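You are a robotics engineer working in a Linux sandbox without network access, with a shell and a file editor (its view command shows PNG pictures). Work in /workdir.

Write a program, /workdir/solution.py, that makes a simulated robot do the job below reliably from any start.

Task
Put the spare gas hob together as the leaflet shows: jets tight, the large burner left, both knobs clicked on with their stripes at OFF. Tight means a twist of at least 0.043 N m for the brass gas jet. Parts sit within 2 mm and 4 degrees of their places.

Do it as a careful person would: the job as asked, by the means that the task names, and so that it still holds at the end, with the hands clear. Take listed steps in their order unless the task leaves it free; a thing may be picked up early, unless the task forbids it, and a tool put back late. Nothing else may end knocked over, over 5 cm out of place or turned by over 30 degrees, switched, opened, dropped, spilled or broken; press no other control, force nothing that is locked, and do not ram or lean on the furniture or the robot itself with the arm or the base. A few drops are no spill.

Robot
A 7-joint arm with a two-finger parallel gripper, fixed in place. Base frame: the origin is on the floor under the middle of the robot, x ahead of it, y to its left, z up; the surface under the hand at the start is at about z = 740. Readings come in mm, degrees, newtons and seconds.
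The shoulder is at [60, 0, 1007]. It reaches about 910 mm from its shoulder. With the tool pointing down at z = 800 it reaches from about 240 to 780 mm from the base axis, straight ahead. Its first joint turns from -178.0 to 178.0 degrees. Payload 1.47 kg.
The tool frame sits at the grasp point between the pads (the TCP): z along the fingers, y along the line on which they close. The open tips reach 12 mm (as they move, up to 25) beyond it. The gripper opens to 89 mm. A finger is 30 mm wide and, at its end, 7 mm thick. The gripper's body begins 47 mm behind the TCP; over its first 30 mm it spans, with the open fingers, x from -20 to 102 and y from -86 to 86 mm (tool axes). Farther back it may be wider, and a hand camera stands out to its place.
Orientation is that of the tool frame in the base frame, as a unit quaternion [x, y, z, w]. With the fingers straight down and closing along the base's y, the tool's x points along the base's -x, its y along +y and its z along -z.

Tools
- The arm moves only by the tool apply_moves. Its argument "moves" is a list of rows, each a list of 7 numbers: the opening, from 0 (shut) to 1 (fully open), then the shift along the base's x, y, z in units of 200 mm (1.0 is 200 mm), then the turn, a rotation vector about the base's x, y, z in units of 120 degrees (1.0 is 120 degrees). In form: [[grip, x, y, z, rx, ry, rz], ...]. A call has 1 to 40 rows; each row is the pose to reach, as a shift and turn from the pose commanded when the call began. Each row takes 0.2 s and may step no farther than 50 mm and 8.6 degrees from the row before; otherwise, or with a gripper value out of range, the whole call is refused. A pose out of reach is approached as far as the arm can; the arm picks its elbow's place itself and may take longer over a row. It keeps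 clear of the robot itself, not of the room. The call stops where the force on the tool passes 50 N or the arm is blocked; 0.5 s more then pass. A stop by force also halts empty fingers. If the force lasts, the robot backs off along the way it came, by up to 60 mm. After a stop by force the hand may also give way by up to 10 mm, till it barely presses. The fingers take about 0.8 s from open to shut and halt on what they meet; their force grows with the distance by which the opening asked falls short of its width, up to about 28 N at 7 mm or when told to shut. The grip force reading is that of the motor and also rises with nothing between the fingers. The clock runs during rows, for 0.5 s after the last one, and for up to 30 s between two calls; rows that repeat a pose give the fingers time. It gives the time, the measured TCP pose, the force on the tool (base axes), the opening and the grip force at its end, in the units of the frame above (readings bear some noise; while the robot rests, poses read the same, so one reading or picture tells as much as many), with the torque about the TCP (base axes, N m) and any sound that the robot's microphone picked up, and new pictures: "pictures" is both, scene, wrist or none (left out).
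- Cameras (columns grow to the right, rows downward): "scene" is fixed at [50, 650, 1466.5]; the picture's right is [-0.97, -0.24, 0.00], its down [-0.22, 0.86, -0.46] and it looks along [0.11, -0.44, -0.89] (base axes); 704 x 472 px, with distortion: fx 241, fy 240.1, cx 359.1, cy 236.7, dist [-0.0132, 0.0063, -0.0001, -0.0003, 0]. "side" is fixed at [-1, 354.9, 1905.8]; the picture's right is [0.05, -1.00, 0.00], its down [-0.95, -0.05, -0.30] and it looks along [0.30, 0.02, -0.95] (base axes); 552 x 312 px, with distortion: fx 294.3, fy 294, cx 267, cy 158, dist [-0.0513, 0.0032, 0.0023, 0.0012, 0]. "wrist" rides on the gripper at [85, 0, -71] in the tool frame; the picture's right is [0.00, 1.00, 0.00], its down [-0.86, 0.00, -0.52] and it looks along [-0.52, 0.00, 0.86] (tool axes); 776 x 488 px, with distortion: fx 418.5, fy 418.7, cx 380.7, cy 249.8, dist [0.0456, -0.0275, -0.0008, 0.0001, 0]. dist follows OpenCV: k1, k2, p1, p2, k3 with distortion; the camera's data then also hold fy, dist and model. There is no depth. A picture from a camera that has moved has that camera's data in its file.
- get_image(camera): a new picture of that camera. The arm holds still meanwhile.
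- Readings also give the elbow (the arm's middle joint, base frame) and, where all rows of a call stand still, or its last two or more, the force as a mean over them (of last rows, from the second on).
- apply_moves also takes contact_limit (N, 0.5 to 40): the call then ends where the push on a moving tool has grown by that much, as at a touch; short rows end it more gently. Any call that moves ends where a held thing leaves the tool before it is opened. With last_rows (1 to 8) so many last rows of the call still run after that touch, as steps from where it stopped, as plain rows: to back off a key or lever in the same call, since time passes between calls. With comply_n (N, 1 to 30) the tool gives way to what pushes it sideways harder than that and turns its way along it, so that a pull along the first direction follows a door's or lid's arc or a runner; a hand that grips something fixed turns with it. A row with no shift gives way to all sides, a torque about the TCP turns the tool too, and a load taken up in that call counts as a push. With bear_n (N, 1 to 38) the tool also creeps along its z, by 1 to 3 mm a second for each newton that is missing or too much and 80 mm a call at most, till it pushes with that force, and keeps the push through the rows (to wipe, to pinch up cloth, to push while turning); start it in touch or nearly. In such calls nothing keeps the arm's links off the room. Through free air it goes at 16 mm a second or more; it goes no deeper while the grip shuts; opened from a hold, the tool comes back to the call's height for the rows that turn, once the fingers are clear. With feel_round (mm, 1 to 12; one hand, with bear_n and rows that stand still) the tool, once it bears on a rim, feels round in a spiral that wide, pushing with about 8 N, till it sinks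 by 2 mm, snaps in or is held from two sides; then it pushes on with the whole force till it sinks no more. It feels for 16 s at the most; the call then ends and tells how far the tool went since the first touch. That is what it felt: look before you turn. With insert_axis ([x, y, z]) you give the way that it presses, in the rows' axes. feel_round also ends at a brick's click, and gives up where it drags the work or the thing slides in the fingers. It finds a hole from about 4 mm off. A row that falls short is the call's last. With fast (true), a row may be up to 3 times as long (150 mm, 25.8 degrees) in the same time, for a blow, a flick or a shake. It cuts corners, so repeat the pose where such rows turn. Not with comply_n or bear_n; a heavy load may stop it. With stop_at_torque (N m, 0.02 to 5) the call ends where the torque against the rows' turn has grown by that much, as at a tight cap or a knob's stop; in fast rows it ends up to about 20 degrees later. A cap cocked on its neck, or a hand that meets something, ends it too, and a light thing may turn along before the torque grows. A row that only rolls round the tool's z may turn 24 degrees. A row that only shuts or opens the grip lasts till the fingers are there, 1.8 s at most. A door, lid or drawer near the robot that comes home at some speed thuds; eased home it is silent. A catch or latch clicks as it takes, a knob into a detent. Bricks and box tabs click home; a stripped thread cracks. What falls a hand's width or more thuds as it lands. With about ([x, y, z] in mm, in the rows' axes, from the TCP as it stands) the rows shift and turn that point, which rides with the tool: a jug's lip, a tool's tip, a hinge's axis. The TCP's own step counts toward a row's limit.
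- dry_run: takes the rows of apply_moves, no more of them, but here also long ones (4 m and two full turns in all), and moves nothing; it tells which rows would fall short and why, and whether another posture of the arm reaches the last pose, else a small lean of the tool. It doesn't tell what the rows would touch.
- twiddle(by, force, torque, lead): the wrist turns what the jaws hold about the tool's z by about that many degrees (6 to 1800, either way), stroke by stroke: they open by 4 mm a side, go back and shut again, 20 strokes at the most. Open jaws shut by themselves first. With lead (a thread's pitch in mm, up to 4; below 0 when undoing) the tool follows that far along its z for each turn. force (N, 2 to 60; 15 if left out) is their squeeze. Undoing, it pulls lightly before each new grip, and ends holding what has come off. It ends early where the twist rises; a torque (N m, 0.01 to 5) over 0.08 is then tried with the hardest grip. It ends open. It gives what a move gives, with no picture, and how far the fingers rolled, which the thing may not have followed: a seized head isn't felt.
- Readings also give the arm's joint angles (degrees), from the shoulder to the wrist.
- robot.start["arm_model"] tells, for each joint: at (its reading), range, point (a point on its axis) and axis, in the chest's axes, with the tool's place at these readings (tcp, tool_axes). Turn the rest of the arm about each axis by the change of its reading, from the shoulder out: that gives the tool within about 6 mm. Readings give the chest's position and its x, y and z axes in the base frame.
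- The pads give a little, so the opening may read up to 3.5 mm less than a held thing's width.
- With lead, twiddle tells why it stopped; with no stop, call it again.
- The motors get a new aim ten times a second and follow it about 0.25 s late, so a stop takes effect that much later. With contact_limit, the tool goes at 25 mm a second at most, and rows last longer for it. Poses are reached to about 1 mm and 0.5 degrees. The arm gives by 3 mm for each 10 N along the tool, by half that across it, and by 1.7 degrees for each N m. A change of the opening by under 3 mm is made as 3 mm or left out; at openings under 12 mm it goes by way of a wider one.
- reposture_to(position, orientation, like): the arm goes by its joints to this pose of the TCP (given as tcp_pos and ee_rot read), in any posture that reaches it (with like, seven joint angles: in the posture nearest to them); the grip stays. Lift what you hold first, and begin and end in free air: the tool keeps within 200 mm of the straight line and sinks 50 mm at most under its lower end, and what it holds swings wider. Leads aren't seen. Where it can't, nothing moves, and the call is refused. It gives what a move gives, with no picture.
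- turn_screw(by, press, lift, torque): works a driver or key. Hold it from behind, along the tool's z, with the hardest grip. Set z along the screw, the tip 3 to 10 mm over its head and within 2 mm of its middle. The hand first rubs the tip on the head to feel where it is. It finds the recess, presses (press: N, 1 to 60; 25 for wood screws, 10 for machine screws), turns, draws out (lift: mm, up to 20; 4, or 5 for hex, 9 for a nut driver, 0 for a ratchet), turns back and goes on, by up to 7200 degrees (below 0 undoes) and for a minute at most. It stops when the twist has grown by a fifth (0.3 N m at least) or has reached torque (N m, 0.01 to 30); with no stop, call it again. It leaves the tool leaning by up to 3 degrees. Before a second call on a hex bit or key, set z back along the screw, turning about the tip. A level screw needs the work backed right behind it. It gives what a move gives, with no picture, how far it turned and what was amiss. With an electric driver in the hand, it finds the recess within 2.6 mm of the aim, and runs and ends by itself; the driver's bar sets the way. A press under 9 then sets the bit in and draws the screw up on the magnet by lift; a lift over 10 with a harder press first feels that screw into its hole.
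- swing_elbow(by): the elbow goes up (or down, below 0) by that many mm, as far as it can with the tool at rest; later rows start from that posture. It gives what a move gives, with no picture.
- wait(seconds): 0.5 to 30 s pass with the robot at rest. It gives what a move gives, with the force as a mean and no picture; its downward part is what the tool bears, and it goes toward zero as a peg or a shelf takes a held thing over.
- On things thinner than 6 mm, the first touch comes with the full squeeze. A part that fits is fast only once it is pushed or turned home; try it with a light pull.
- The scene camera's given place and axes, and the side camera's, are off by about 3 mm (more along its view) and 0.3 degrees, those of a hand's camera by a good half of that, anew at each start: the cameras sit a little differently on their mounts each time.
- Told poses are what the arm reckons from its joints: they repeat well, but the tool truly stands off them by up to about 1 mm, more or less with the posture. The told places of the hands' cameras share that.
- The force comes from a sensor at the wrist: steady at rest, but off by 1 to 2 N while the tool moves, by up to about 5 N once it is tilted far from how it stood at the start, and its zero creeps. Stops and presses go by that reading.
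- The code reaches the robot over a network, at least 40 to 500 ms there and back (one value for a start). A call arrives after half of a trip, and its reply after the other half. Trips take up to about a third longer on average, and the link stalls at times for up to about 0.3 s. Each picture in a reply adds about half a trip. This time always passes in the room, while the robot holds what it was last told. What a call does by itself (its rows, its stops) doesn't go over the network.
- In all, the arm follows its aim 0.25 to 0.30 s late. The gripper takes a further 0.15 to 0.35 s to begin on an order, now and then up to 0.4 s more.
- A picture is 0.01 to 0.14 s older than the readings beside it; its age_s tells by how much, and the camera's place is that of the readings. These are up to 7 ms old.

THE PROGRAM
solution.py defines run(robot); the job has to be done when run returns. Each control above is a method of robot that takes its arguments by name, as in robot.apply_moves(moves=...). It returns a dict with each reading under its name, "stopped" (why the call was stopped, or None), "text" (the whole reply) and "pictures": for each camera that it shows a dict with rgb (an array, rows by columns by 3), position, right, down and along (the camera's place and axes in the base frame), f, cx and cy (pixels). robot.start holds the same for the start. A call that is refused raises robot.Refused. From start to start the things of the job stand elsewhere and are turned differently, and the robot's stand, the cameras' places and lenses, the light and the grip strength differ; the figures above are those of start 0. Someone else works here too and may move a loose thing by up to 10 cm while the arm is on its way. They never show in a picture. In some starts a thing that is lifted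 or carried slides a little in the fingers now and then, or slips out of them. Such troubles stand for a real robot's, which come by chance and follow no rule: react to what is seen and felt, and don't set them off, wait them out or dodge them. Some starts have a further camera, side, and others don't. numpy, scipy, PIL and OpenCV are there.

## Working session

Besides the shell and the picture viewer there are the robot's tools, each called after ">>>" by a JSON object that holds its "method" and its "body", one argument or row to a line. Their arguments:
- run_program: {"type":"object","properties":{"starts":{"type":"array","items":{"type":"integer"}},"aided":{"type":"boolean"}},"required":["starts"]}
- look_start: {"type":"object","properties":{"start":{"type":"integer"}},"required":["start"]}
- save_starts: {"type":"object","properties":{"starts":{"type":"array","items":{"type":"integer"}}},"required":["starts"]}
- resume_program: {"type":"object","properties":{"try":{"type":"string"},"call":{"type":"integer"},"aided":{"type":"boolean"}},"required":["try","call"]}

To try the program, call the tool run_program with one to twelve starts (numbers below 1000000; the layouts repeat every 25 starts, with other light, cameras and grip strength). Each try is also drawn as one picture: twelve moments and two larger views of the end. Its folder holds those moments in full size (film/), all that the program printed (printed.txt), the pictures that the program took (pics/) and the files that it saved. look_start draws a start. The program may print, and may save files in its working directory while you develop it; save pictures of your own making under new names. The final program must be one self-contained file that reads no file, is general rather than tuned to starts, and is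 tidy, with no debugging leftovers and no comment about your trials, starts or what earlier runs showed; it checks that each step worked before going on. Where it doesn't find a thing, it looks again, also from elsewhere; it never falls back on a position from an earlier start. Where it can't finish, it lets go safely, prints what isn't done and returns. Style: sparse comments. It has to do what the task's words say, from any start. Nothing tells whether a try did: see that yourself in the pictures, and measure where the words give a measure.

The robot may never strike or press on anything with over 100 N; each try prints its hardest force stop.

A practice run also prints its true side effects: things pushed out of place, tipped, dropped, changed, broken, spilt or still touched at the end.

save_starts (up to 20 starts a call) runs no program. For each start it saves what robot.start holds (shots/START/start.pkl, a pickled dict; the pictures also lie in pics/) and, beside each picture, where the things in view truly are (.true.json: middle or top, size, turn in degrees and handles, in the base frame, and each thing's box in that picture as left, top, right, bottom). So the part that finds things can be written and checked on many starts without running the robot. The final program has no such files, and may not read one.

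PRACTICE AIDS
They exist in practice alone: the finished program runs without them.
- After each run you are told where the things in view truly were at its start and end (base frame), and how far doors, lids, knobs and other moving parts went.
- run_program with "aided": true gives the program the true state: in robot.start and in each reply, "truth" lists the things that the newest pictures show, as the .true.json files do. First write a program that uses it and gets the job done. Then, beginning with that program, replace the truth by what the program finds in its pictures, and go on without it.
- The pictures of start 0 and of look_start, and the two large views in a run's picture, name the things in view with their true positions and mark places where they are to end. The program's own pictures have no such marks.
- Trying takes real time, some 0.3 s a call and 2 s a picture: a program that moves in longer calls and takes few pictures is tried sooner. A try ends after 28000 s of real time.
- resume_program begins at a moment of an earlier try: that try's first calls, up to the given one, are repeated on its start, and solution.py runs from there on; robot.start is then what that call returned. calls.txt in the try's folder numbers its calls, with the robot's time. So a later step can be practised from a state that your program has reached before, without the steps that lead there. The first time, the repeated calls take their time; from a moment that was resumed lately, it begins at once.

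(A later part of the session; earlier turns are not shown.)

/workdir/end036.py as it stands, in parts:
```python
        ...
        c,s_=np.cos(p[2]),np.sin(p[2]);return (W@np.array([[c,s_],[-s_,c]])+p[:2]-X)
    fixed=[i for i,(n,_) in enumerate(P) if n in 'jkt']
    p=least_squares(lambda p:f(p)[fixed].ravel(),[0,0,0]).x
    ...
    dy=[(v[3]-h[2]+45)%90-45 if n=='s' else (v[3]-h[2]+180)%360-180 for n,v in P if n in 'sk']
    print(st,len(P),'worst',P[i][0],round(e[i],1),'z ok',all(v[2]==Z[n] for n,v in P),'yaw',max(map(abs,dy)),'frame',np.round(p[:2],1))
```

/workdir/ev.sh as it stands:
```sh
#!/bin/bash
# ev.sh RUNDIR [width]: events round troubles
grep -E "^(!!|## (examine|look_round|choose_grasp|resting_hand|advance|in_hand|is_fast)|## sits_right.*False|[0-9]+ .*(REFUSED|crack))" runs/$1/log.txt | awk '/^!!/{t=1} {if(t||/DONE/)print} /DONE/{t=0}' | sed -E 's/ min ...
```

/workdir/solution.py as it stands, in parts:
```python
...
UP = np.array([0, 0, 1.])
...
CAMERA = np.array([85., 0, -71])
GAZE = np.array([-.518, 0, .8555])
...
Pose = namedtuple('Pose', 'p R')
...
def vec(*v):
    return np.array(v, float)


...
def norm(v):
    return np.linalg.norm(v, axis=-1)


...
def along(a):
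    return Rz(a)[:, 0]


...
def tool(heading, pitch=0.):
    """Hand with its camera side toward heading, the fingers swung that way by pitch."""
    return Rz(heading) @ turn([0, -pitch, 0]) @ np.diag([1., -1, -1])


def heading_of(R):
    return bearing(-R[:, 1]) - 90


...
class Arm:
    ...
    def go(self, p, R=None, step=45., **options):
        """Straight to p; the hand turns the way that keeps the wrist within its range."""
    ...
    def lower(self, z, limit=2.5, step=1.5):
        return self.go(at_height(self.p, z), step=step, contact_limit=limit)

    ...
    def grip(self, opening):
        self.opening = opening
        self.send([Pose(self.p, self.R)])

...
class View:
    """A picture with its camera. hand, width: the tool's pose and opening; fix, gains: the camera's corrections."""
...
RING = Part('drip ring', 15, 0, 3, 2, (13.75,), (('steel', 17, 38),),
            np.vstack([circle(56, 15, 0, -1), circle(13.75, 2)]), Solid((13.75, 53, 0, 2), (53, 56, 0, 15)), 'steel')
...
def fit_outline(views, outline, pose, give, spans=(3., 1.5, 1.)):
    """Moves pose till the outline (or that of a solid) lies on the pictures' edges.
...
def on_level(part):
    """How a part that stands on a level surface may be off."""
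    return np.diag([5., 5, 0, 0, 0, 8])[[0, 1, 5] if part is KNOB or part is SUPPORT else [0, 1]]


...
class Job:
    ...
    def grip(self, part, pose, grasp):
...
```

>>> {"method": "run_program", "body": {
  "starts": [39002,40003,41004,42005,43006,44007,45008,46009,47017,48023]
}}

```text
start 39002: the program ran to its end; ended at 962 s after 470 calls; force stops 0; side effects: none; picture: runs/041_start39002/film.png
truly, at the start (base frame, mm): spare gas hob middle [526.0, 422.0, 770.0], turned -45.0 degrees; mixing tube middle [317.0, 298.0, 753.0], turned 3.0 degrees; steel drip ring middle [622.0, 79.0, 747.0], turned 6.0 degrees; large burner crown middle [746.0, -1.0, 749.0], turned 103.0 degrees; large burner cap middle [674.0, -62.0, 748.0], turned -133.0 degrees; iron pan support middle [834.0, 186.0, 768.0], turned -80.0 degrees; mixing tube middle [367.0, 352.0, 753.0], turned 38.0 degrees; steel drip ring middle [188.0, 488.0, 747.0], turned 50.0 degrees; small burner crown middle [153.0, 602.0, 749.0], turned -82.0 degrees; small burner cap middle [152.0, 795.0, 748.0], turned -29.0 degrees; iron pan support middle [321.0, 630.0, 768.0], turned -39.0 degrees; brass gas jet middle [417.0, 248.0, 747.0], turned -10.0 degrees; black gas knob middle [453.0, 197.0, 753.0], turned 117.0 degrees; brass gas jet middle [397.0, 323.0, 747.0], turned 11.0 degrees; black gas knob middle [291.0, 419.0, 753.0], turned -25.0 degrees
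truly, at the end (base frame, mm): spare gas hob middle [526.0, 422.0, 770.0], turned -45.0 degrees; mixing tube middle [602.0, 389.0, 803.0], turned -11.0 degrees; steel drip ring middle [602.0, 389.0, 797.0], turned 34.0 degrees; large burner crown middle [477.0, 513.0, 817.0], turned 155.0 degrees; large burner cap middle [477.0, 513.0, 828.0], turned -122.0 degrees; iron pan support middle [603.0, 389.0, 818.0], turned -45.0 degrees; mixing tube middle [477.0, 513.0, 803.0], turned 26.0 degrees; steel drip ring middle [477.0, 512.0, 797.0], turned 26.0 degrees; small burner crown middle [602.0, 389.0, 817.0], turned -127.0 degrees; small burner cap middle [602.0, 389.0, 828.0], turned -76.0 degrees; iron pan support middle [476.0, 513.0, 818.0], turned -45.0 degrees; black gas knob middle [519.0, 305.0, 805.0], turned -45.0 degrees; black gas knob middle [394.0, 429.0, 805.0], turned -45.0 degrees; gas hob leaflet middle [680.0, 662.0, 873.0], turned -48.0 degrees

start 40003: the program ran to its end; ended at 854 s after 448 calls; force stops 0; side effects: none; picture: runs/041_start40003/film.png
truly, at the start (base frame, mm): spare gas hob middle [723.0, 84.0, 770.0], turned -86.0 degrees; mixing tube middle [443.0, -69.0, 753.0], turned -12.0 degrees; steel drip ring middle [491.0, -257.0, 747.0], turned 131.0 degrees; large burner crown middle [781.0, -407.0, 749.0], turned -142.0 degrees; large burner cap middle [560.0, -486.0, 748.0], turned -79.0 degrees; iron pan support middle [685.0, -225.0, 768.0], turned -98.0 degrees; mixing tube middle [552.0, 120.0, 753.0], turned 37.0 degrees; steel drip ring middle [552.0, 391.0, 747.0], turned -80.0 degrees; small burner crown middle [591.0, 524.0, 749.0], turned 53.0 degrees; small burner cap middle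 [503.0, 547.0, 748.0], turned 23.0 degrees; iron pan support middle [736.0, 446.0, 768.0], turned 80.0 degrees; brass gas jet middle [501.0, -41.0, 747.0], turned 94.0 degrees; black gas knob middle [538.0, -95.0, 753.0], turned -77.0 degrees; brass gas jet middle [508.0, 49.0, 747.0], turned -141.0 degrees; black gas knob middle [504.0, 227.0, 753.0], turned -4.0 degrees
truly, at the end (base frame, mm): spare gas hob middle [723.0, 84.0, 770.0], turned -86.0 degrees; mixing tube middle [759.0, 10.0, 803.0], turned 73.0 degrees; steel drip ring middle [758.0, 10.0, 797.0], turned 161.0 degrees; large burner crown middle [747.0, 185.0, 817.0], turned -97.0 degrees; large burner cap middle [747.0, 185.0, 828.0], turned -36.0 degrees; iron pan support middle [758.0, 10.0, 818.0], turned -86.0 degrees; mixing tube middle [747.0, 185.0, 803.0], turned 39.0 degrees; steel drip ring middle [746.0, 186.0, 797.0], turned -132.0 degrees; small burner crown middle [758.0, 9.0, 817.0], turned 9.0 degrees; small burner cap middle [758.0, 9.0, 828.0], turned -11.0 degrees; iron pan support middle [746.0, 185.0, 818.0], turned 4.0 degrees; black gas knob middle [641.0, 2.0, 805.0], turned -87.0 degrees; black gas knob middle [628.0, 177.0, 805.0], turned -86.0 degrees; gas hob leaflet middle [1010.0, 53.0, 873.0], turned -92.0 degrees

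start 41004: the program ran to its end; ended at 1160 s after 600 calls; force stops 0; side effects: none; picture: runs/041_start41004/film.png
truly, at the start (base frame, mm): spare gas hob middle [449.0, 476.0, 770.0], turned -45.0 degrees; mixing tube middle [439.0, 242.0, 753.0], turned -6.0 degrees; steel drip ring middle [555.0, 162.0, 747.0], turned -40.0 degrees; large burner crown middle [723.0, 45.0, 749.0], turned -127.0 degrees; large burner cap middle [612.0, 56.0, 748.0], turned -39.0 degrees; iron pan support middle [693.0, 269.0, 768.0], turned 117.0 degrees; mixing tube middle [256.0, 447.0, 753.0], turned 45.0 degrees; steel drip ring middle [177.0, 655.0, 747.0], turned -31.0 degrees; small burner crown middle [-56.0, 711.0, 749.0], turned -87.0 degrees; small burner cap middle [91.0, 774.0, 748.0], turned -173.0 degrees; iron pan support middle [260.0, 820.0, 768.0], turned -39.0 degrees; brass gas jet middle [308.0, 335.0, 747.0], turned -144.0 degrees; black gas knob middle [402.0, 197.0, 753.0], turned 137.0 degrees; brass gas jet middle [316.0, 392.0, 747.0], turned -161.0 degrees; black gas knob middle [197.0, 469.0, 753.0], turned 95.0 degrees
truly, at the end (base frame, mm): spare gas hob middle [449.0, 476.0, 770.0], turned -45.0 degrees; mixing tube middle [526.0, 443.0, 803.0], turned 5.0 degrees; steel drip ring middle [526.0, 443.0, 797.0], turned -15.0 degrees; large burner crown middle [400.0, 565.0, 817.0], turned -131.0 degrees; large burner cap middle [401.0, 565.0, 828.0], turned 12.0 degrees; iron pan support middle [525.0, 444.0, 818.0], turned 135.0 degrees; mixing tube middle [400.0, 566.0, 803.0], turned 79.0 degrees; steel drip ring middle [400.0, 567.0, 797.0], turned -43.0 degrees; small burner crown middle [526.0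, 443.0, 817.0], turned -147.0 degrees; small burner cap middle [525.0, 443.0, 828.0], turned 142.0 degrees; iron pan support middle [399.0, 567.0, 818.0], turned -45.0 degrees; brass gas jet middle [525.0, 443.0, 799.0], turned 119.0 degrees; black gas knob middle [442.0, 359.0, 805.0], turned -45.0 degrees; brass gas jet middle [400.0, 567.0, 799.0], turned 160.0 degrees; black gas knob middle [317.0, 483.0, 805.0], turned -45.0 degrees; gas hob leaflet middle [657.0, 662.0, 873.0], turned -47.0 degrees
the drip ring has slid in the fingers; trying again
the small crown has slid in the fingers; trying again
the large crown does not sit right

start 42005: the program ran to its end; ended at 937 s after 465 calls; force stops 0; side effects: none; picture: runs/041_start42005/film.png
truly, at the start (base frame, mm): spare gas hob middle [536.0, 422.0, 770.0], turned -43.0 degrees; mixing tube middle [423.0, 285.0, 753.0], turned -63.0 degrees; steel drip ring middle [591.0, 72.0, 747.0], turned 124.0 degrees; large burner crown middle [707.0, -45.0, 749.0], turned 173.0 degrees; large burner cap middle [722.0, 152.0, 748.0], turned 124.0 degrees; iron pan support middle [816.0, 266.0, 768.0], turned -51.0 degrees; mixing tube middle [467.0, 123.0, 753.0], turned 74.0 degrees; steel drip ring middle [169.0, 502.0, 747.0], turned 129.0 degrees; small burner crown middle [217.0, 748.0, 749.0], turned -169.0 degrees; small burner cap middle [177.0, 678.0, 748.0], turned 45.0 degrees; iron pan support middle [324.0, 642.0, 768.0], turned -45.0 degrees; brass gas jet middle [355.0, 258.0, 747.0], turned -143.0 degrees; black gas knob middle [530.0, 168.0, 753.0], turned 104.0 degrees; brass gas jet middle [415.0, 160.0, 747.0], turned -156.0 degrees; black gas knob middle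 [272.0, 403.0, 753.0], turned -144.0 degrees
truly, at the end (base frame, mm): spare gas hob middle [536.0, 422.0, 770.0], turned -43.0 degrees; mixing tube middle [484.0, 513.0, 803.0], turned -51.0 degrees; steel drip ring middle [612.0, 390.0, 797.0], turned 151.0 degrees; large burner crown middle [484.0, 512.0, 817.0], turned -133.0 degrees; large burner cap middle [484.0, 512.0, 828.0], turned 161.0 degrees; iron pan support middle [613.0, 392.0, 818.0], turned -43.0 degrees; mixing tube middle [612.0, 391.0, 803.0], turned 61.0 degrees; steel drip ring middle [485.0, 513.0, 797.0], turned 100.0 degrees; small burner crown middle [612.0, 392.0, 817.0], turned 148.0 degrees; small burner cap middle [612.0, 392.0, 828.0], turned 0.0 degrees; iron pan support middle [483.0, 512.0, 818.0], turned -43.0 degrees; black gas knob middle [532.0, 306.0, 805.0], turned -43.0 degrees; black gas knob middle [403.0, 426.0, 805.0], turned -43.0 degrees; gas hob leaflet middle [668.0, 678.0, 873.0], turned -48.0 degrees

start 43006: the program ran to its end; ended at 1622 s after 913 calls; force stops 0; side effects: none; picture: runs/041_start43006/film.png
truly, at the start (base frame, mm): spare gas hob middle [507.0, 449.0, 770.0], turned -45.0 degrees; mixing tube middle [326.0, 279.0, 753.0], turned -161.0 degrees; steel drip ring middle [560.0, 88.0, 747.0], turned 135.0 degrees; large burner crown middle [596.0, 197.0, 749.0], turned 44.0 degrees; large burner cap middle [665.0, -18.0, 748.0], turned -36.0 degrees; iron pan support middle [783.0, 173.0, 768.0], turned -74.0 degrees; mixing tube middle [270.0, 445.0, 753.0], turned 68.0 degrees; steel drip ring middle [138.0, 550.0, 747.0], turned 68.0 degrees; small burner crown middle [168.0, 724.0, 749.0], turned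 -131.0 degrees; small burner cap middle [292.0, 592.0, 748.0], turned 70.0 degrees; iron pan support middle [348.0, 787.0, 768.0], turned -24.0 degrees; brass gas jet middle [369.0, 250.0, 747.0], turned -33.0 degrees; black gas knob middle [486.0, 158.0, 753.0], turned 142.0 degrees; brass gas jet middle [441.0, 245.0, 747.0], turned -26.0 degrees; black gas knob middle [313.0, 366.0, 753.0], turned -94.0 degrees
truly, at the end (base frame, mm): spare gas hob middle [507.0, 448.0, 770.0], turned -45.0 degrees; mixing tube middle [583.0, 416.0, 803.0], turned -161.0 degrees; steel drip ring middle [583.0, 416.0, 797.0], turned 65.0 degrees; large burner crown middle [458.0, 540.0, 817.0], turned 69.0 degrees; large burner cap middle [458.0, 541.0, 828.0], turned 5.0 degrees; iron pan support middle [583.0, 416.0, 818.0], turned -45.0 degrees; mixing tube middle [458.0, 540.0, 803.0], turned 58.0 degrees; steel drip ring middle [459.0, 541.0, 797.0], turned 38.0 degrees; small burner crown middle [583.0, 416.0, 817.0], turned -174.0 degrees; small burner cap middle [583.0, 416.0, 828.0], turned 40.0 degrees; iron pan support middle [458.0, 540.0, 818.0], turned -45.0 degrees; brass gas jet middle [583.0, 416.0, 799.0], turned 152.0 degrees; black gas knob middle [500.0, 332.0, 805.0], turned -44.0 degrees; brass gas jet middle [458.0, 539.0, 799.0], turned 164.0 degrees; black gas knob middle [375.0, 456.0, 805.0], turned -45.0 degrees; gas hob leaflet middle [718.0, 611.0, 873.0], turned -40.0 degrees
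stopped in row 2: the held thing left the tool; the commanded pose is now the measured one; trying again
stopped in row 5: the held thing left the tool; the commanded pose is now the measured one; trying again
the fingers met something beside the drip ring; trying again
the fingers met something beside the drip ring; trying again
the fingers met something beside the drip ring; trying again
the fingers met something beside the drip ring; trying again
the knob has slid in the fingers; trying again
stopped in row 2: the held thing left the tool; the commanded pose is now the measured one; trying again
the knob does not find its seat; trying again
the knob has slid in the fingers; trying again

start 44007: the program ran to its end; ended at 1048 s after 545 calls; force stops 0; side effects: none; picture: runs/041_start44007/film.png
truly, at the start (base frame, mm): spare gas hob middle [665.0, -50.0, 770.0], turned -92.0 degrees; mixing tube middle [441.0, -138.0, 753.0], turned 46.0 degrees; steel drip ring middle [450.0, -341.0, 747.0], turned 91.0 degrees; large burner crown middle [429.0, -537.0, 749.0], turned 88.0 degrees; large burner cap middle [659.0, -510.0, 748.0], turned -54.0 degrees; iron pan support middle [636.0, -345.0, 768.0], turned -97.0 degrees; mixing tube middle [430.0, -254.0, 753.0], turned 2.0 degrees; steel drip ring middle [482.0, 267.0, 747.0], turned -92.0 degrees; small burner crown middle [531.0, 468.0, 749.0], turned -64.0 degrees; small burner cap middle [453.0, 513.0, 748.0], turned 125.0 degrees; iron pan support middle [694.0, 274.0, 768.0], turned 2.0 degrees; brass gas jet middle [496.0, -137.0, 747.0], turned -27.0 degrees; black gas knob middle [492.0, -241.0, 753.0], turned 112.0 degrees; brass gas jet middle [493.0, 7.0,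 747.0], turned -78.0 degrees; black gas knob middle [486.0, 88.0, 753.0], turned -134.0 degrees
truly, at the end (base frame, mm): spare gas hob middle [664.0, -50.0, 770.0], turned -92.0 degrees; mixing tube middle [698.0, 47.0, 803.0], turned 70.0 degrees; steel drip ring middle [692.0, -130.0, 797.0], turned 122.0 degrees; large burner crown middle [698.0, 47.0, 817.0], turned 88.0 degrees; large burner cap middle [698.0, 48.0, 828.0], turned -9.0 degrees; iron pan support middle [692.0, -129.0, 818.0], turned -92.0 degrees; mixing tube middle [692.0, -129.0, 803.0], turned 2.0 degrees; steel drip ring middle [697.0, 47.0, 797.0], turned -115.0 degrees; small burner crown middle [693.0, -128.0, 817.0], turned -110.0 degrees; small burner cap middle [693.0, -128.0, 828.0], turned 76.0 degrees; iron pan support middle [697.0, 47.0, 818.0], turned -2.0 degrees; black gas knob middle [574.0, -125.0, 805.0], turned -91.0 degrees; black gas knob middle [579.0, 51.0, 805.0], turned -91.0 degrees; gas hob leaflet middle [946.0, -49.0, 873.0], turned -94.0 degrees
the drip ring has slid in the fingers; trying again
the small crown is no longer where it was; trying again
the knob has slid in the fingers; trying again
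the knob has slid in the fingers; trying again

start 45008: the program ran to its end; ended at 989 s after 502 calls; force stops 0; side effects: none; picture: runs/041_start45008/film.png
truly, at the start (base frame, mm): spare gas hob middle [449.0, 419.0, 770.0], turned -47.0 degrees; mixing tube middle [361.0, 255.0, 753.0], turned 17.0 degrees; steel drip ring middle [584.0, 139.0, 747.0], turned -60.0 degrees; large burner crown middle [731.0, 65.0, 749.0], turned 53.0 degrees; large burner cap middle [611.0, -35.0, 748.0], turned 117.0 degrees; iron pan support middle [799.0, 280.0, 768.0], turned -178.0 degrees; mixing tube middle [262.0, 273.0, 753.0], turned 167.0 degrees; steel drip ring middle [136.0, 507.0, 747.0], turned -40.0 degrees; small burner crown middle [47.0, 619.0, 749.0], turned 95.0 degrees; small burner cap middle [94.0, 782.0, 748.0], turned 17.0 degrees; iron pan support middle [247.0, 699.0, 768.0], turned 180.0 degrees; brass gas jet middle [374.0, 195.0, 747.0], turned 94.0 degrees; black gas knob middle [414.0, 163.0, 753.0], turned -73.0 degrees; brass gas jet middle [407.0, 230.0, 747.0], turned -35.0 degrees; black gas knob middle [191.0, 423.0, 753.0], turned -140.0 degrees
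truly, at the end (base frame, mm): spare gas hob middle [449.0, 419.0, 770.0], turned -47.0 degrees; mixing tube middle [523.0, 383.0, 803.0], turned 16.0 degrees; steel drip ring middle [523.0, 382.0, 797.0], turned -35.0 degrees; large burner crown middle [403.0, 511.0, 817.0], turned 103.0 degrees; large burner cap middle [404.0, 512.0, 828.0], turned 162.0 degrees; iron pan support middle [524.0, 383.0, 818.0], turned -137.0 degrees; mixing tube middle [404.0, 511.0, 803.0], turned -170.0 degrees; steel drip ring middle [404.0, 511.0, 797.0], turned -66.0 degrees; small burner crown middle [523.0, 383.0, 817.0], turned 44.0 degrees; small burner cap middle [524.0, 383.0, 828.0], turned -31.0 degrees; iron pan support middle [403.0, 512.0, 818.0], turned 133.0 degrees; brass gas jet middle [523.0, 383.0, 799.0], turned 140.0 degrees; black gas knob middle [437.0, 303.0, 805.0], turned -47.0 degrees; brass gas jet middle [403.0, 512.0, 799.0], turned 131.0 degrees; black gas knob middle [317.0, 431.0, 805.0], turned -47.0 degrees; gas hob leaflet middle [640.0, 610.0, 873.0], turned -49.0 degrees
the knob does not find its seat; trying again

start 46009: the program ran to its end; ended at 855 s after 475 calls; force stops 0; side effects: none; picture: runs/041_start46009/film.png
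truly, at the start (base frame, mm): spare gas hob middle [649.0, 87.0, 770.0], turned -95.0 degrees; mixing tube middle [413.0, -43.0, 753.0], turned -109.0 degrees; steel drip ring middle [473.0, -236.0, 747.0], turned -88.0 degrees; large burner crown middle [589.0, -294.0, 749.0], turned -23.0 degrees; large burner cap middle [471.0, -365.0, 748.0], turned 27.0 degrees; iron pan support middle [738.0, -309.0, 768.0], turned 98.0 degrees; mixing tube middle [438.0, 74.0, 753.0], turned 118.0 degrees; steel drip ring middle [514.0, 401.0, 747.0], turned -15.0 degrees; small burner crown middle [525.0, 587.0, 749.0], turned 151.0 degrees; small burner cap middle [438.0, 564.0, 748.0], turned 85.0 degrees; iron pan support middle [710.0, 428.0, 768.0], turned -65.0 degrees; brass gas jet middle [419.0, 13.0, 747.0], turned -37.0 degrees; black gas knob middle [443.0, -129.0, 753.0], turned -100.0 degrees; brass gas jet middle [487.0, 141.0, 747.0], turned 159.0 degrees; black gas knob middle [455.0, 198.0, 753.0], turned 174.0 degrees
truly, at the end (base frame, mm): spare gas hob middle [649.0, 87.0, 770.0], turned -95.0 degrees; mixing tube middle [673.0, 8.0, 803.0], turned -104.0 degrees; steel drip ring middle [673.0, 8.0, 797.0], turned -56.0 degrees; large burner crown middle [687.0, 184.0, 817.0], turned 22.0 degrees; large burner cap middle [687.0, 184.0, 828.0], turned 85.0 degrees; iron pan support middle [673.0, 8.0, 818.0], turned 85.0 degrees; mixing tube middle [687.0, 183.0, 803.0], turned 123.0 degrees; steel drip ring middle [687.0, 183.0, 797.0], turned -39.0 degrees; small burner crown middle [673.0, 8.0, 817.0], turned 101.0 degrees; small burner cap middle [673.0, 8.0, 828.0], turned 74.0 degrees; iron pan support middle [686.0, 183.0, 818.0], turned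 -95.0 degrees; black gas knob middle [555.0, 17.0, 805.0], turned -95.0 degrees; black gas knob middle [569.0, 193.0, 805.0], turned -94.0 degrees; gas hob leaflet middle [937.0, 136.0, 873.0], turned -93.0 degrees

start 47017: the program ran to its end; ended at 882 s after 499 calls; force stops 0; side effects: none; picture: runs/041_start47017/film.png
truly, at the start (base frame, mm): spare gas hob middle [561.0, 11.0, 770.0], turned -91.0 degrees; mixing tube middle [398.0, -107.0, 753.0], turned -16.0 degrees; steel drip ring middle [379.0, -293.0, 747.0], turned -88.0 degrees; large burner crown middle [635.0, -442.0, 749.0], turned 124.0 degrees; large burner cap middle [436.0, -467.0, 748.0], turned -113.0 degrees; iron pan support middle [588.0, -293.0, 768.0], turned -95.0 degrees; mixing tube middle [374.0, 192.0, 753.0], turned -19.0 degrees; steel drip ring middle [444.0, 336.0, 747.0], turned -33.0 degrees; small burner crown middle [498.0, 471.0, 749.0], turned 35.0 degrees; small burner cap middle [382.0, 512.0, 748.0], turned -76.0 degrees; iron pan support middle [641.0, 320.0, 768.0], turned -4.0 degrees; brass gas jet middle [309.0, 26.0, 747.0], turned -161.0 degrees; black gas knob middle [394.0, -164.0, 753.0], turned -95.0 degrees; brass gas jet middle [356.0, -44.0, 747.0], turned 49.0 degrees; black gas knob middle [395.0, 107.0, 753.0], turned 88.0 degrees
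truly, at the end (base frame, mm): spare gas hob middle [561.0, 11.0, 770.0], turned -91.0 degrees; mixing tube middle [591.0, -67.0, 803.0], turned -5.0 degrees; steel drip ring middle [591.0, -67.0, 797.0], turned -51.0 degrees; large burner crown middle [593.0, 109.0, 817.0], turned 174.0 degrees; large burner cap middle [594.0, 110.0, 828.0], turned -51.0 degrees; iron pan support middle [591.0, -66.0, 818.0], turned -91.0 degrees; mixing tube middle [593.0, 109.0, 803.0], turned -33.0 degrees; steel drip ring middle [592.0, 108.0, 797.0], turned -62.0 degrees; small burner crown middle [591.0, -66.0, 817.0], turned -20.0 degrees; small burner cap middle [591.0, -66.0, 828.0], turned -140.0 degrees; iron pan support middle [592.0, 110.0, 818.0], turned -1.0 degrees; brass gas jet middle [592.0, 109.0, 799.0], turned 178.0 degrees; black gas knob middle [473.0, -65.0, 805.0], turned -91.0 degrees; brass gas jet middle [591.0, -67.0, 799.0], turned 92.0 degrees; black gas knob middle [474.0, 111.0, 805.0], turned -91.0 degrees; gas hob leaflet middle [841.0, -86.0, 873.0], turned -85.0 degrees
the jet is no longer where it was; trying again

start 48023: the program ran to its end; ended at 1165 s after 592 calls; force stops 0; side effects: none; picture: runs/041_start48023/film.png
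truly, at the start (base frame, mm): spare gas hob middle [522.0, -20.0, 770.0], turned -89.0 degrees; mixing tube middle [356.0, -1.0, 753.0], turned 101.0 degrees; steel drip ring middle [352.0, -348.0, 747.0], turned -81.0 degrees; large burner crown middle [515.0, -524.0, 749.0], turned -46.0 degrees; large burner cap middle [350.0, -564.0, 748.0], turned 48.0 degrees; iron pan support middle [586.0, -379.0, 768.0], turned -5.0 degrees; mixing tube middle [382.0, 376.0, 753.0], turned 58.0 degrees; steel drip ring middle [324.0, 244.0, 747.0], turned -92.0 degrees; small burner crown middle [351.0, 477.0, 749.0], turned 171.0 degrees; small burner cap middle [558.0, 443.0, 748.0], turned -42.0 degrees; iron pan support middle [519.0, 278.0, 768.0], turned -89.0 degrees; brass gas jet middle [353.0, -89.0, 747.0], turned 137.0 degrees; black gas knob middle [325.0, -176.0, 753.0], turned 150.0 degrees; brass gas jet middle [299.0, -25.0, 747.0], turned -36.0 degrees; black gas knob middle [328.0, 104.0, 753.0], turned 121.0 degrees
truly, at the end (base frame, mm): spare gas hob middle [522.0, -20.0, 770.0], turned -89.0 degrees; mixing tube middle [554.0, -96.0, 803.0], turned 91.0 degrees; steel drip ring middle [554.0, -96.0, 797.0], turned -42.0 degrees; large burner crown middle [551.0, 80.0, 817.0], turned 12.0 degrees; large burner cap middle [551.0, 80.0, 828.0], turned 106.0 degrees; iron pan support middle [553.0, -96.0, 818.0], turned 91.0 degrees; mixing tube middle [550.0, 80.0, 803.0], turned 19.0 degrees; steel drip ring middle [550.0, 80.0, 797.0], turned -128.0 degrees; small burner crown middle [553.0, -96.0, 817.0], turned 101.0 degrees; small burner cap middle [553.0, -96.0, 828.0], turned -95.0 degrees; iron pan support middle [550.0, 80.0, 818.0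], turned -89.0 degrees; brass gas jet middle [553.0, -96.0, 799.0], turned 102.0 degrees; black gas knob middle [435.0, -99.0, 805.0], turned -89.0 degrees; brass gas jet middle [550.0, 80.0, 799.0], turned 103.0 degrees; black gas knob middle [432.0, 77.0, 805.0], turned -89.0 degrees; gas hob leaflet middle [798.0, -30.0, 873.0], turned -91.0 degrees
the drip ring is no longer where it was; trying again
the pan support is no longer where it was; trying again
```

```bash
cd /workdir; cat tol.py; python3 - <<'E'
s=open('end036.py').read()
a=s.index('D={');b=s.index('Z=dict')
D='''D={37000:((446,379,-41),"t 523 352 803;r 524 352 797;LC 391 467 817;Lc 391 467 828;s 524 352 818 49;t 390 467 803;r 390 468 797;SC 523 352 817;Sc 522 351 828;s 390 467 818 49;k 446 263 805 -41;k 313 378 805 -41"),
38001:((424,423,-45),"t 499 390 803;r 499 392 797;LC 375 515 817;Lc 375 515 828;s 500 390 818 -45;t 375 514 803;r 376 515 797;SC 500 390 817;Sc 500 390 828;s 374 514 818 -45;k 417 306 805 -45;k 292 430 805 -45"),
39002:((526,422,-45),"t 602 389 803;r 602 389 797;LC 477 513 817;Lc 477 513 828;s 603 389 818 -45;t 477 513 803;r 477 512 797;SC 602 389 817;Sc 602 389 828;s 476 513 818 -45;k 519 305 805 -45;k 394 429 805 -45"),
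40003:((723,84,-86),"t 759 10 803;r 758 10 797;LC 747 185 817;Lc 747 185 828;s 758 10 818 -86;t 747 185 803;r 746 186 797;SC 758 9 817;Sc 758 9 828;s 746 185 818 4;k 641 2 805 -87;k 628 177 805 -86"),
41004:((449,476,-45),"t 526 443 803;r 526 443 797;LC 400 565 817;Lc 401 565 828;s 525 444 818 135;t 400 566 803;r 400 567 797;SC 526 443 817;Sc 525 443 828;s 399 567 818 -45;j 525 443 799;k 442 359 805 -45;j 400 567 799;k 317 483 805 -45"),
42005:((536,422,-43),"t 484 513 803;r 612 390 797;LC 484 512 817;Lc 484 512 828;s 613 392 818 -43;t 612 391 803;r 485 513 797;SC 612 392 817;Sc 612 392 828;s 483 512 818 -43;k 532 306 805 -43;k 403 426 805 -43"),
43006:((507,448,-45),"t 583 416 803;r 583 416 797;LC 458 540 817;Lc 458 541 828;s 583 416 818 -45;t 458 540 803;r 459 541 797;SC 583 416 817;Sc 583 416 828;s 458 540 818 -45;j 583 416 799;k 500 332 805 -44;j 458 539 799;k 375 456 805 -45"),
44007:((664,-50,-92),"t 698 47 803;r 692 -130 797;LC 698 47 817;Lc 698 48 828;s 692 -129 818 -92;t 692 -129 803;r 697 47 797;SC 693 -128 817;Sc 693 -128 828;s 697 47 818 -2;k 574 -125 805 -91;k 579 51 805 -91"),
45008:((449,419,-47),"t 523 383 803;r 523 382 797;LC 403 511 817;Lc 404 512 828;s 524 383 818 -137;t 404 511 803;r 404 511 797;SC 523 383 817;Sc 524 383 828;s 403 512 818 133;j 523 383 799;k 437 303 805 -47;j 403 512 799;k 317 431 805 -47"),
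46009:((649,87,-95),"t 673 8 803;r 673 8 797;LC 687 184 817;Lc 687 184 828;s 673 8 818 85;t 687 183 803;r 687 183 797;SC 673 8 817;Sc 673 8 828;s 686 183 818 -95;k 555 17 805 -95;k 569 193 805 -94"),
47017:((561,11,-91),"t 591 -67 803;r 591 -67 797;LC 593 109 817;Lc 594 110 828;s 591 -66 818 -91;t 593 109 803;r 592 108 797;SC 591 -66 817;Sc 591 -66 828;s 592 110 818 -1;j 592 109 799;k 473 -65 805 -91;j 591 -67 799;k 474 111 805 -91"),
48023:((522,-20,-89),"t 554 -96 803;r 554 -96 797;LC 551 80 817;Lc 551 80 828;s 553 -96 818 91;t 550 80 803;r 550 80 797;SC 553 -96 817;Sc 553 -96 828;s 550 80 818 -89;j 553 -96 799;k 435 -99 805 -89;j 550 80 799;k 432 77 805 -89")}
'''
s=s[:a]+D+s[b:]
s=s.replace("if n in 'jkt']","if n in 'jks']").replace("round(e[i],1),","round(e[i],1),[(P[j][0],round(e[j],1)) for j in np.argsort(-e)[1:3]],")
open('end041.py','w').write(s)
E
python3 end041.py | sed 's/np.float64//g'
```

```text
import sys,glob,pickle,numpy as np,collections
D=collections.defaultdict(list)
for d in sorted(sum([glob.glob(f'runs/{r}*') for r in sys.argv[1:]],[])):
    fs=sorted(glob.glob(d+'/v*.pkl'))
    T=pickle.load(open(fs[-1],'rb'))['T']
    J=[np.array(t['centre'][:2]) for t in T if t['name']=='brass gas jet' and abs(t['centre'][2]-799)<1.5]
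    if len(J)<2: continue
    ax=(J[0]-J[1])/np.linalg.norm(J[0]-J[1]); m=np.mean(J,0); J=[m+88*ax,m-88*ax]
    h=[t for t in T if t['name']=='spare gas hob'][0]; a=np.radians(h['yaw']); R=np.array([[np.cos(a),-np.sin(a)],[np.sin(a),np.cos(a)]])
    for t in T:
        k=t['name'].split()[-1]
        if k in('ring','tube','crown','cap','support'):
            e=min((np.array(t['centre'][:2])-j for j in J),key=np.linalg.norm)
            D[t['name']].append((np.linalg.norm(e),d[5:],*(e@R)))
for k,v in D.items():
    e=np.array([x[0] for x in v]); xy=np.array([x[2:] for x in v])
    print(k,len(e),'rms %.2f'%np.sqrt((e**2).mean()),'mean xy',xy.mean(0).round(2),'sd',xy.std(0).round(2),[(round(float(x[0]),1),x[1]) for x in sorted(v)[::-1][:4]])
37000 12 worst Sc 1.8 [('r', (0.9)), ('LC', (0.8))] z ok True yaw 0.0 frame [-0.7 -0.7]
38001 12 worst r 2.0 [('r', (1.9)), ('Lc', (1.3))] z ok True yaw 0.0 frame [ 0.  -1.1]
39002 12 worst s 0.9 [('r', (0.8)), ('s', (0.8))] z ok True yaw 0.0 frame [ 0.2 -0.9]
40003 12 worst LC 1.2 [('LC', (1.2)), ('t', (1.2))] z ok True yaw 1.0 frame [-0.4 -0.9]
41004 14 worst Lc 2.4 [('LC', (2.0)), ('r', (1.1))] z ok True yaw 0.0 frame [-0.  -0.9]
42005 12 worst r 2.3 [('r', (1.8)), ('t', (1.4))] z ok True yaw 0.0 frame [-0.7 -0.7]
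43006 14 worst r 1.7 [('Lc', (1.3)), ('j', (0.7))] z ok True yaw 1.0 frame [-0.3 -0.3]
44007 12 worst SC 1.4 [('Sc', (1.4)), ('r', (1.3))] z ok True yaw 1.0 frame [ 0.9 -0.8]
45008 14 worst r 1.3 [('t', (1.2)), ('r', (1.2))] z ok True yaw 0.0 frame [ 0. -1.]
46009 12 worst LC 0.8 [('LC', (0.8)), ('r', (0.7))] z ok True yaw 1.0 frame [-0.1 -1.2]
47017 14 worst Lc 1.8 [('r', (1.7)), ('t', (1.1))] z ok True yaw 0.0 frame [-0.  -0.6]
48023 14 worst LC 1.2 [('LC', (1.2)), ('r', (0.8))] z ok True yaw 0.0 frame [-0.  -1.2]
```

```bash
cd /workdir && python3 tol.py 032 033 035 031 030 2>&1 | cut -c1-220; ls runs | grep 033; cat src/dev.py | head -60; ./ev.sh $(ls runs | grep 033 | head -1) | cut -c1-150 | head -60
```

```text
Traceback (most recent call last):
  File "/workdir/tol.py", line 5, in <module>
    T=pickle.load(open(fs[-1],'rb'))['T']
                       ~~^^^^
IndexError: list index out of range
033_start500
033_start506
033_start511
033_start512
033_start513
033_start515
033_start516
033_start519
033_start520
033_start521
033_start522
033_start524


# ---- development hooks, not part of the final program
import pickle, sys, traceback, functools, time as _time
_LOG = open('log.txt', 'w'); _S = dict(n=0, pic=0, job=None, T=[], t=0)
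def log(*a): print(*a, file=_LOG, flush=True)
def _r(x, k=1): return np.round(np.asarray(x, float), k).tolist()
def _where():
    names = [f.name for f in traceback.extract_stack() if f.name not in ('w', 'call', '_snap2', 'snap', '_run_code', '_run_module_as_main', '<module>', 'send', '_where', '<genexpr>', '<listcomp>', 'run', 'fit')]
    return '.'.join(names[-3:])
_KNOWN = ('time', 'tcp_pos', 'ee_rot', 'force:', 'moment', 'width', 'grasp_force', 'joint angles', 'elbow', 'chest', 'joints allow', 'mean force')
class Proxy:
    def __init__(s, r): s._r = r; s.start = r.start; s.Refused = r.Refused
    def __getattr__(s, name):
        def call(**kw):
            _S['n'] += 1
            try: r = getattr(s._r, name)(**kw)
            except Exception as e: log(_S['n'], name, 'REFUSED', e); raise
            if name == 'get_image':
                _S['T'] = r.get('truth', []); _S['pic'] += 1; j = _S['job']; im = dict(r['pictures'][kw['camera']])
                im['rgb'] = cv2.imencode('.png', np.ascontiguousarray(im['rgb']))[1]
                pickle.dump(dict(im=im, hand=tuple(j.arm.measured), w=j.arm.width, fix=j.fix, gains=j.gains, hob=j.hob and tuple(j.hob), T=_S['T'], where=_where(),
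                                 held=j.held and (j.held.part.name, j.held.p, j.held.R, j.held.width), fitted=[(p.name, q) for p, q in j.fitted]), open(f"v{_S['n']:04d}.pkl", 'wb'))
                log(_S['n'], 'PIC', _where())
            else:
                ex = [t for t in r['text'].split('\n') if not t.startswith(_KNOWN)]
                ex = ' '.join(ex).replace("the force on the tool changed by as much as was asked; the commanded pose now lies on the row's line, as far along as the tool got", 'TOUCH').replace('; the commanded pose is now the measured one', '')
                _S['t'] = r['time']
                log(_S['n'], _where() if name == 'apply_moves' else name, 't', r['time'], r['tcp_pos'], 'F', r['force'], 'Mz', r['moment'][2], 'w', r['width'], 'q', np.round(r['joint angles']).astype(int).tolist(), ex)
            return r
        return call
def _true(part, p, T=None):
    T = [t for t in T or _S['T'] if part.name.split()[-1] == t['name'].split()[-1]]
    return min(T, key=lambda t: norm(vec(*t['centre']) - p)) if T else None
def _vs(part, pose):
    c = pose.p + pose.R[:, 2] * part.height / 2; t = _true(part, c)
    return '' if t is None else f"err {_r(c - t['centre'])} true tilt {t['tilt']} yaw {t['yaw']} mine {bearing(pose.R[:, 0]):.1f}"
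def _hook(name, f):
    old = getattr(Job, name)
    @functools.wraps(old)
    def w(self, *a, **k):
        try: out = old(self, *a, **k)
        except (Trouble, GaveUp) as e:
            if not getattr(e, 'told', 0): e.told = 1; log('!!', name, e)
            raise
        try: t = f(self, out, *a, **k)
        except Exception as e: t = 'hook failed ' + repr(e)
        if t is not None: log('##', name, t)
        return out
    setattr(Job, name, w)
def _hob(j):
    T = [t for t in _S['T'] if t['name'] == 'spare gas hob']
    s = f'{_r(j.hob.p)} {j.back - 90:.2f}'
    if T: R = Rz(T[0]['yaw']); s += f" err {_r((j.hob.p - at_height(T[0]['centre'], 790) - R @ [-11.2, 30.9, 0])[:2])} {wrap(j.back - 90 - T[0]['yaw']):.2f}"
    return s
_hook('locate_hob', lambda j, o: f'{o} {_hob(j)}')
_hook('calibrate', lambda j, o: f'{_r(j.fix, 2)} {_hob(j)}')
_hook('track_hob', lambda j, o, v: f'{o} {len(read_words(v, j.hob))} {_hob(j)}')
_hook('clear_hand', lambda *a: None); _hook('inspect', lambda *a: None); _hook('is_fast', lambda j, o: o)
_hook('hob_unmoved', lambda j, o, v: None if o else f'{o} {len(read_words(v, j.hob))}')
advance DONE jet -1 setbacks 0.5 t 218.5 cpu 9
advance DONE jet 1 setbacks 0.5 t 423.4 cpu 15
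advance DONE mixing tube -1 setbacks 0 t 458.7 cpu 21
advance DONE mixing tube 1 setbacks 0 t 503.1 cpu 27
advance DONE drip ring -1 setbacks 0 t 535.5 cpu 29
advance DONE drip ring 1 setbacks 0 t 575.2 cpu 31
advance DONE large crown -1 setbacks 0 t 615.2 cpu 33
advance DONE small crown 1 setbacks 0 t 657.2 cpu 36
advance DONE large cap -1 setbacks 0 t 688.7 cpu 38
advance DONE small cap 1 setbacks 0 t 724.7 cpu 39
advance DONE pan support -1 setbacks 0 t 753.9 cpu 44
advance DONE pan support 1 setbacks 0 t 783.5 cpu 50
advance DONE knob -1 setbacks 0 t 837.5 cpu 52
advance DONE knob 1 setbacks 0 t 880.9 cpu 54
```

```bash
cd /workdir && python3 tol.py 032 033 035 2>&1 | cut -c1-240; grep -n "lower_home\|let_go\|DONE" runs/033_start500/log.txt | cut -c1-170 | sed -n 8,60p; awk '$1>=250 && $1<=360 && $4=="get_image"{printf "%s ",$1}' runs/033_start500/calls.txt; echo; grep -c . runs/033_start500/calls.txt; grep -c "^[0-9]" runs/033_start500/log.txt
```

```text
mixing tube 38 rms 0.84 mean xy [0.08 0.17] sd [0.51 0.64] [(1.6, '033_start515'), (1.4, '033_start516'), (1.4, '033_start513'), (1.4, '033_start521')]
steel drip ring 38 rms 1.33 mean xy [0.22 0.41] sd [0.98 0.78] [(2.4, '033_start515'), (2.2, '032_start23'), (2.2, '033_start516'), (2.2, '033_start524')]
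large burner crown 19 rms 1.00 mean xy [-0.04  0.63] sd [0.34 0.7 ] [(2.0, '032_start42'), (1.4, '033_start524'), (1.4, '032_start23'), (1.4, '033_start500')]
large burner cap 19 rms 1.51 mean xy [0.02 1.05] sd [0.62 0.88] [(2.2, '035_start12010'), (2.2, '032_start42'), (2.2, '032_start18'), (2.2, '033_start521')]
iron pan support 38 rms 0.84 mean xy [0.07 0.04] sd [0.6  0.58] [(1.4, '032_start73'), (1.4, '032_start42'), (1.4, '033_start506'), (1.4, '033_start513')]
small burner crown 19 rms 0.71 mean xy [-0.03 -0.01] sd [0.46 0.54] [(1.4, '032_start17'), (1.0, '033_start522'), (1.0, '032_start42'), (1.0, '032_start23')]
small burner cap 19 rms 0.84 mean xy [0.15 0.21] sd [0.5  0.62] [(1.4, '032_start17'), (1.4, '032_start23'), (1.3, '033_start515'), (1.1, '033_start512')]
172:148 put_down.let_go.grip t 303.6 [370.2, 335.3, 820.3] F [0.2, 0.2, -0.2] Mz -0.01 w 22.8 q [170, -32, -110, 126, -60, 63, -46] 
199:170 lower_home.descend.go t 335.9 [523.9, 351.1, 830.5] F [0.3, 0.2, -0.5] Mz 0.01 w 14.1 q [39, 30, -3, 100, 2, 50, -1] 
200:171 lower_home.lower.go t 337.9 [523.8, 351.5, 823.3] F [0.5, 0.4, 0.1] Mz 0.01 w 14.1 q [39, 31, -3, 100, 2, 50, -1] stopped in row 7: TOUCH
201:## lower_home short 3.3
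214:## advance DONE jet 1 setbacks 0.5 t 423.4 cpu 15
240:201 lower_home.descend.go t 453.2 [391.2, 467.0, 845.9] F [0.0, 0.0, -0.5] Mz 0.01 w 25.5 q [61, 27, -7, 102, 4, 52, -2] 
241:202 lower_home.lower.go t 457.4 [391.8, 466.9, 823.3] F [0.0, 0.0, 0.2] Mz 0.01 w 25.5 q [60, 29, -6, 102, 4, 49, -2] stopped in row 17: TOUCH
242:## lower_home short 0.3
243:203 put_in_place.let_go.grip t 458.7 [391.8, 466.8, 823.3] F [0.0, 0.0, -0.3] Mz 0.01 w 34.5 q [60, 29, -6, 102, 4, 49, -2] 
244:## advance DONE mixing tube -1 setbacks 0 t 458.7 cpu 21
278:229 lower_home.descend.go t 497.4 [524.6, 351.7, 847.3] F [0.0, -0.1, -0.4] Mz 0.02 w 25.5 q [21, 24, 18, 110, -11, 37, 8] 
279:230 lower_home.lower.go t 501.7 [524.7, 351.7, 824.8] F [-0.2, 0.0, 0.0] Mz 0.01 w 25.5 q [22, 26, 17, 111, -12, 34, 8] stopped in row 18: TOUCH
280:## lower_home short -0.3
281:231 put_in_place.let_go.grip t 503.1 [524.6, 351.7, 824.7] F [-0.1, 0.0, -0.4] Mz 0.02 w 34.5 q [22, 26, 17, 111, -12, 34, 8] 
282:## advance DONE mixing tube 1 setbacks 0 t 503.1 cpu 27
309:251 lower_home.descend.go t 529.0 [435.7, 435.9, 850.1] F [-0.1, 0.0, -0.8] Mz 0.01 w 3.3 q [37, 28, 14, 100, -8, 53, 0] 
310:252 lower_home.lower.go t 534.2 [435.9, 435.5, 820.9] F [-0.4, -0.3, 1.0] Mz 0.03 w 3.3 q [37, 30, 14, 102, -9, 49, 0] stopped in row 23: TOUCH
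311:## lower_home short 0.0
312:253 put_in_place.let_go.grip t 535.5 [435.7, 435.5, 820.8] F [-0.1, 0.0, -0.1] Mz 0.0 w 12.0 q [37, 30, 14, 102, -9, 49, 0] 
313:## advance DONE drip ring -1 setbacks 0 t 535.5 cpu 29
346:277 lower_home.descend.go t 563.3 [490.6, 394.4, 851.6] F [-0.1, 0.1, -0.5] Mz 0.01 w 3.9 q [25, 30, 21, 98, -13, 54, 13] 
347:278 lower_home.lower.go t 565.3 [490.6, 394.6, 845.9] F [-0.3, 0.0, -0.4] Mz 0.0 w 3.9 q [25, 31, 21, 98, -13, 54, 13] stopped in row 6: TOUCH
348:279 advance.put_in_place.lower_home t 572.5 [491.2, 394.6, 821.2] F [0.0, 0.3, 0.2] Mz 0.02 w 3.9 q [26, 33, 19, 99, -15, 51, 16] the tool went since the first touch:
349:280 lower_home.lower.go t 573.8 [491.4, 394.9, 821.2] F [-0.4, 0.1, 0.5] Mz 0.01 w 3.9 q [26, 33, 19, 99, -15, 51, 16] stopped in row 3: TOUCH
350:## lower_home short 0.0
351:281 put_in_place.let_go.grip t 575.2 [491.4, 394.8, 821.2] F [0.0, 0.2, 0.0] Mz 0.02 w 12.9 q [26, 33, 19, 99, -15, 51, 16] 
352:## advance DONE drip ring 1 setbacks 0 t 575.2 cpu 31
385:304 lower_home.descend.go t 611.0 [391.1, 467.4, 845.3] F [0.0, 0.2, -0.8] Mz 0.0 w 57.6 q [36, 29, 21, 101, -13, 52, 8] 
386:305 lower_home.lower.go t 613.9 [391.1, 467.4, 832.5] F [0.2, 0.4, -0.1] Mz 0.01 w 57.6 q [37, 30, 21, 102, -13, 51, 9] stopped in row 11: TOUCH
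387:## lower_home short 0.3
388:306 put_in_place.let_go.grip t 615.2 [391.1, 467.4, 832.5] F [0.0, 0.1, -0.3] Mz 0.0 w 66.9 q [37, 30, 21, 102, -13, 51, 9] 
389:## advance DONE large crown -1 setbacks 0 t 615.2 cpu 33
424:332 lower_home.descend.go t 652.9 [524.6, 351.4, 848.1] F [0.3, 0.4, -1.1] Mz 0.01 w 41.1 q [49, 29, -14, 98, 8, 53, -5] 
425:333 lower_home.lower.go t 655.9 [524.2, 351.5, 834.4] F [0.3, 0.4, 0.1] Mz 0.0 w 41.1 q [49, 30, -14, 99, 9, 52, -6] stopped in row 12: TOUCH
426:## lower_home short -0.1
427:334 put_in_place.let_go.grip t 657.2 [524.2, 351.5, 834.4] F [-0.1, 0.3, -0.3] Mz 0.01 w 50.4 q [49, 30, -14, 99, 9, 52, -6] 
428:## advance DONE small crown 1 setbacks 0 t 657.2 cpu 36
456:355 lower_home.descend.go t 684.6 [391.6, 467.3, 859.2] F [0.3, 0.2, -1.5] Mz 0.0 w 59.1 q [58, 26, -4, 100, 2, 54, -2] 
457:356 lower_home.lower.go t 687.3 [392.3, 467.2, 848.1] F [-0.2, 0.1, 0.0] Mz 0.01 w 59.1 q [58, 27, -4, 101, 2, 52, -2] stopped in row 10: TOUCH
458:## lower_home short 0.5
459:357 put_in_place.let_go.grip t 688.7 [392.2, 467.3, 848.1] F [-0.1, 0.2, -0.3] Mz 0.01 w 68.4 q [58, 27, -4, 101, 2, 52, -2] 
460:## advance DONE large cap -1 setbacks 0 t 688.7 cpu 38
491:380 lower_home.descend.go t 720.5 [524.0, 350.9, 863.2] F [0.1, -0.2, -1.4] Mz 0.02 w 43.5 q [44, 22, -7, 110, 4, 39, -3] 
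492:381 lower_home.lower.go t 723.2 [524.2, 351.6, 853.1] F [-0.2, 0.1, 0.2] Mz 0.01 w 43.5 q [44, 23, -7, 110, 4, 38, -3] stopped in row 10: TOUCH
493:## lower_home short 0.7
494:382 put_in_place.let_go.grip t 724.7 [524.2, 351.6, 853.1] F [-0.1, 0.2, -0.2] Mz 0.01 w 52.8 q [44, 23, -7, 110, 4, 38, -3] 
495:## advance DONE small cap 1 setbacks 0 t 724.7 cpu 39
518:398 lower_home.descend.go t 749.7 [364.1, 435.9, 872.1] F [-0.2, 0.4, -4.2] Mz 0.02 w 8.1 q [58, 18, -4, 111, 1, 52, 6] 
519:399 lower_home.lower.go t 752.5 [363.5, 435.1, 859.4] F [-0.7, -0.2, -4.2] Mz 0.0 w 8.1 q [58, 18, -3, 112, 1, 50, 6] stopped in row 11: TOUCH
520:## lower_home short 0.6
521:400 put_in_place.let_go.grip t 753.9 [364.0, 435.8, 860.6] F [-0.2, 0.4, -0.5] Mz 0.01 w 17.7 q [58, 18, -3, 112, 1, 50, 5] 
522:## advance DONE pan support -1 setbacks 0 t 753.9 cpu 44
546:416 lower_home.descend.go t 779.2 [496.5, 319.7, 871.7] F [0.1, 0.3, -4.3] Mz 0.02 w 8.1 q [44, 20, -8, 108, 4, 52, -15] 
250 256 259 263 266 270 274 276 284 287 291 294 298 301 303 309 313 319 322 326 329 331 337 341 347 350 354 360 
481
481
```

```bash
cd /workdir && cat > probe_play.py <<'E'


def run(robot):
    job = Job(robot); arm = job.arm
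    part = LARGE_CAP if robot.start['width'] > 30 else RING
    name = 'large burner cap' if part is LARGE_CAP else 'steel drip ring'
    p0, R0, w = arm.p.copy(), arm.R.copy(), robot.start['width']
    centre = vec(391, 467, 790 + part.seat)
    eye = Pose(centre + UP * 15 - tool(heading_of(R0), 25) @ (GAZE * 190 + CAMERA), tool(heading_of(R0), 25))
    out = []
    for a in (0, 180, 90, 270, 45, 225, 135, 315):
        arm.opening = 0
        arm.go(p0 + along(a) * 5, step=1, contact_limit=4)
        f = robot.wait(seconds=.5)
        arm.grip(w + 14)
        arm.go(arm.p + UP * 50)
        arm.go(eye.p + UP * 10, eye.R); arm.go(*eye)
        r = robot.get_image(camera='wrist')
        view = View(r['pictures']['wrist'], arm.measured, arm.width)
        pose, share = fit_outline([view], part.outline, Pose(centre, np.eye(3)), on_level(part))
        T = [(t['name'].split()[-1], t['centre'], t['tilt']) for t in r['truth'] if norm(vec(*t['centre'])[:2] - centre[:2]) < 10]
        print(a, 'F', f['force'], 'seen', pose.p.round(2).tolist(), round(share, 2), T)
        out.append(pose.p)
        arm.go(p0 + UP * 50, R0); arm.go(p0 + UP * 1); arm.grip(0); arm.lower(p0[2] - 3)
    print('play diameters', [round(float(norm(out[i] - out[i + 1])), 2) for i in (0, 2, 4, 6)])
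    arm.grip(w + 14); arm.go(arm.p + UP * 60)
E
cat good036.py probe_play.py > solution.py
```

```text
(no output)
```

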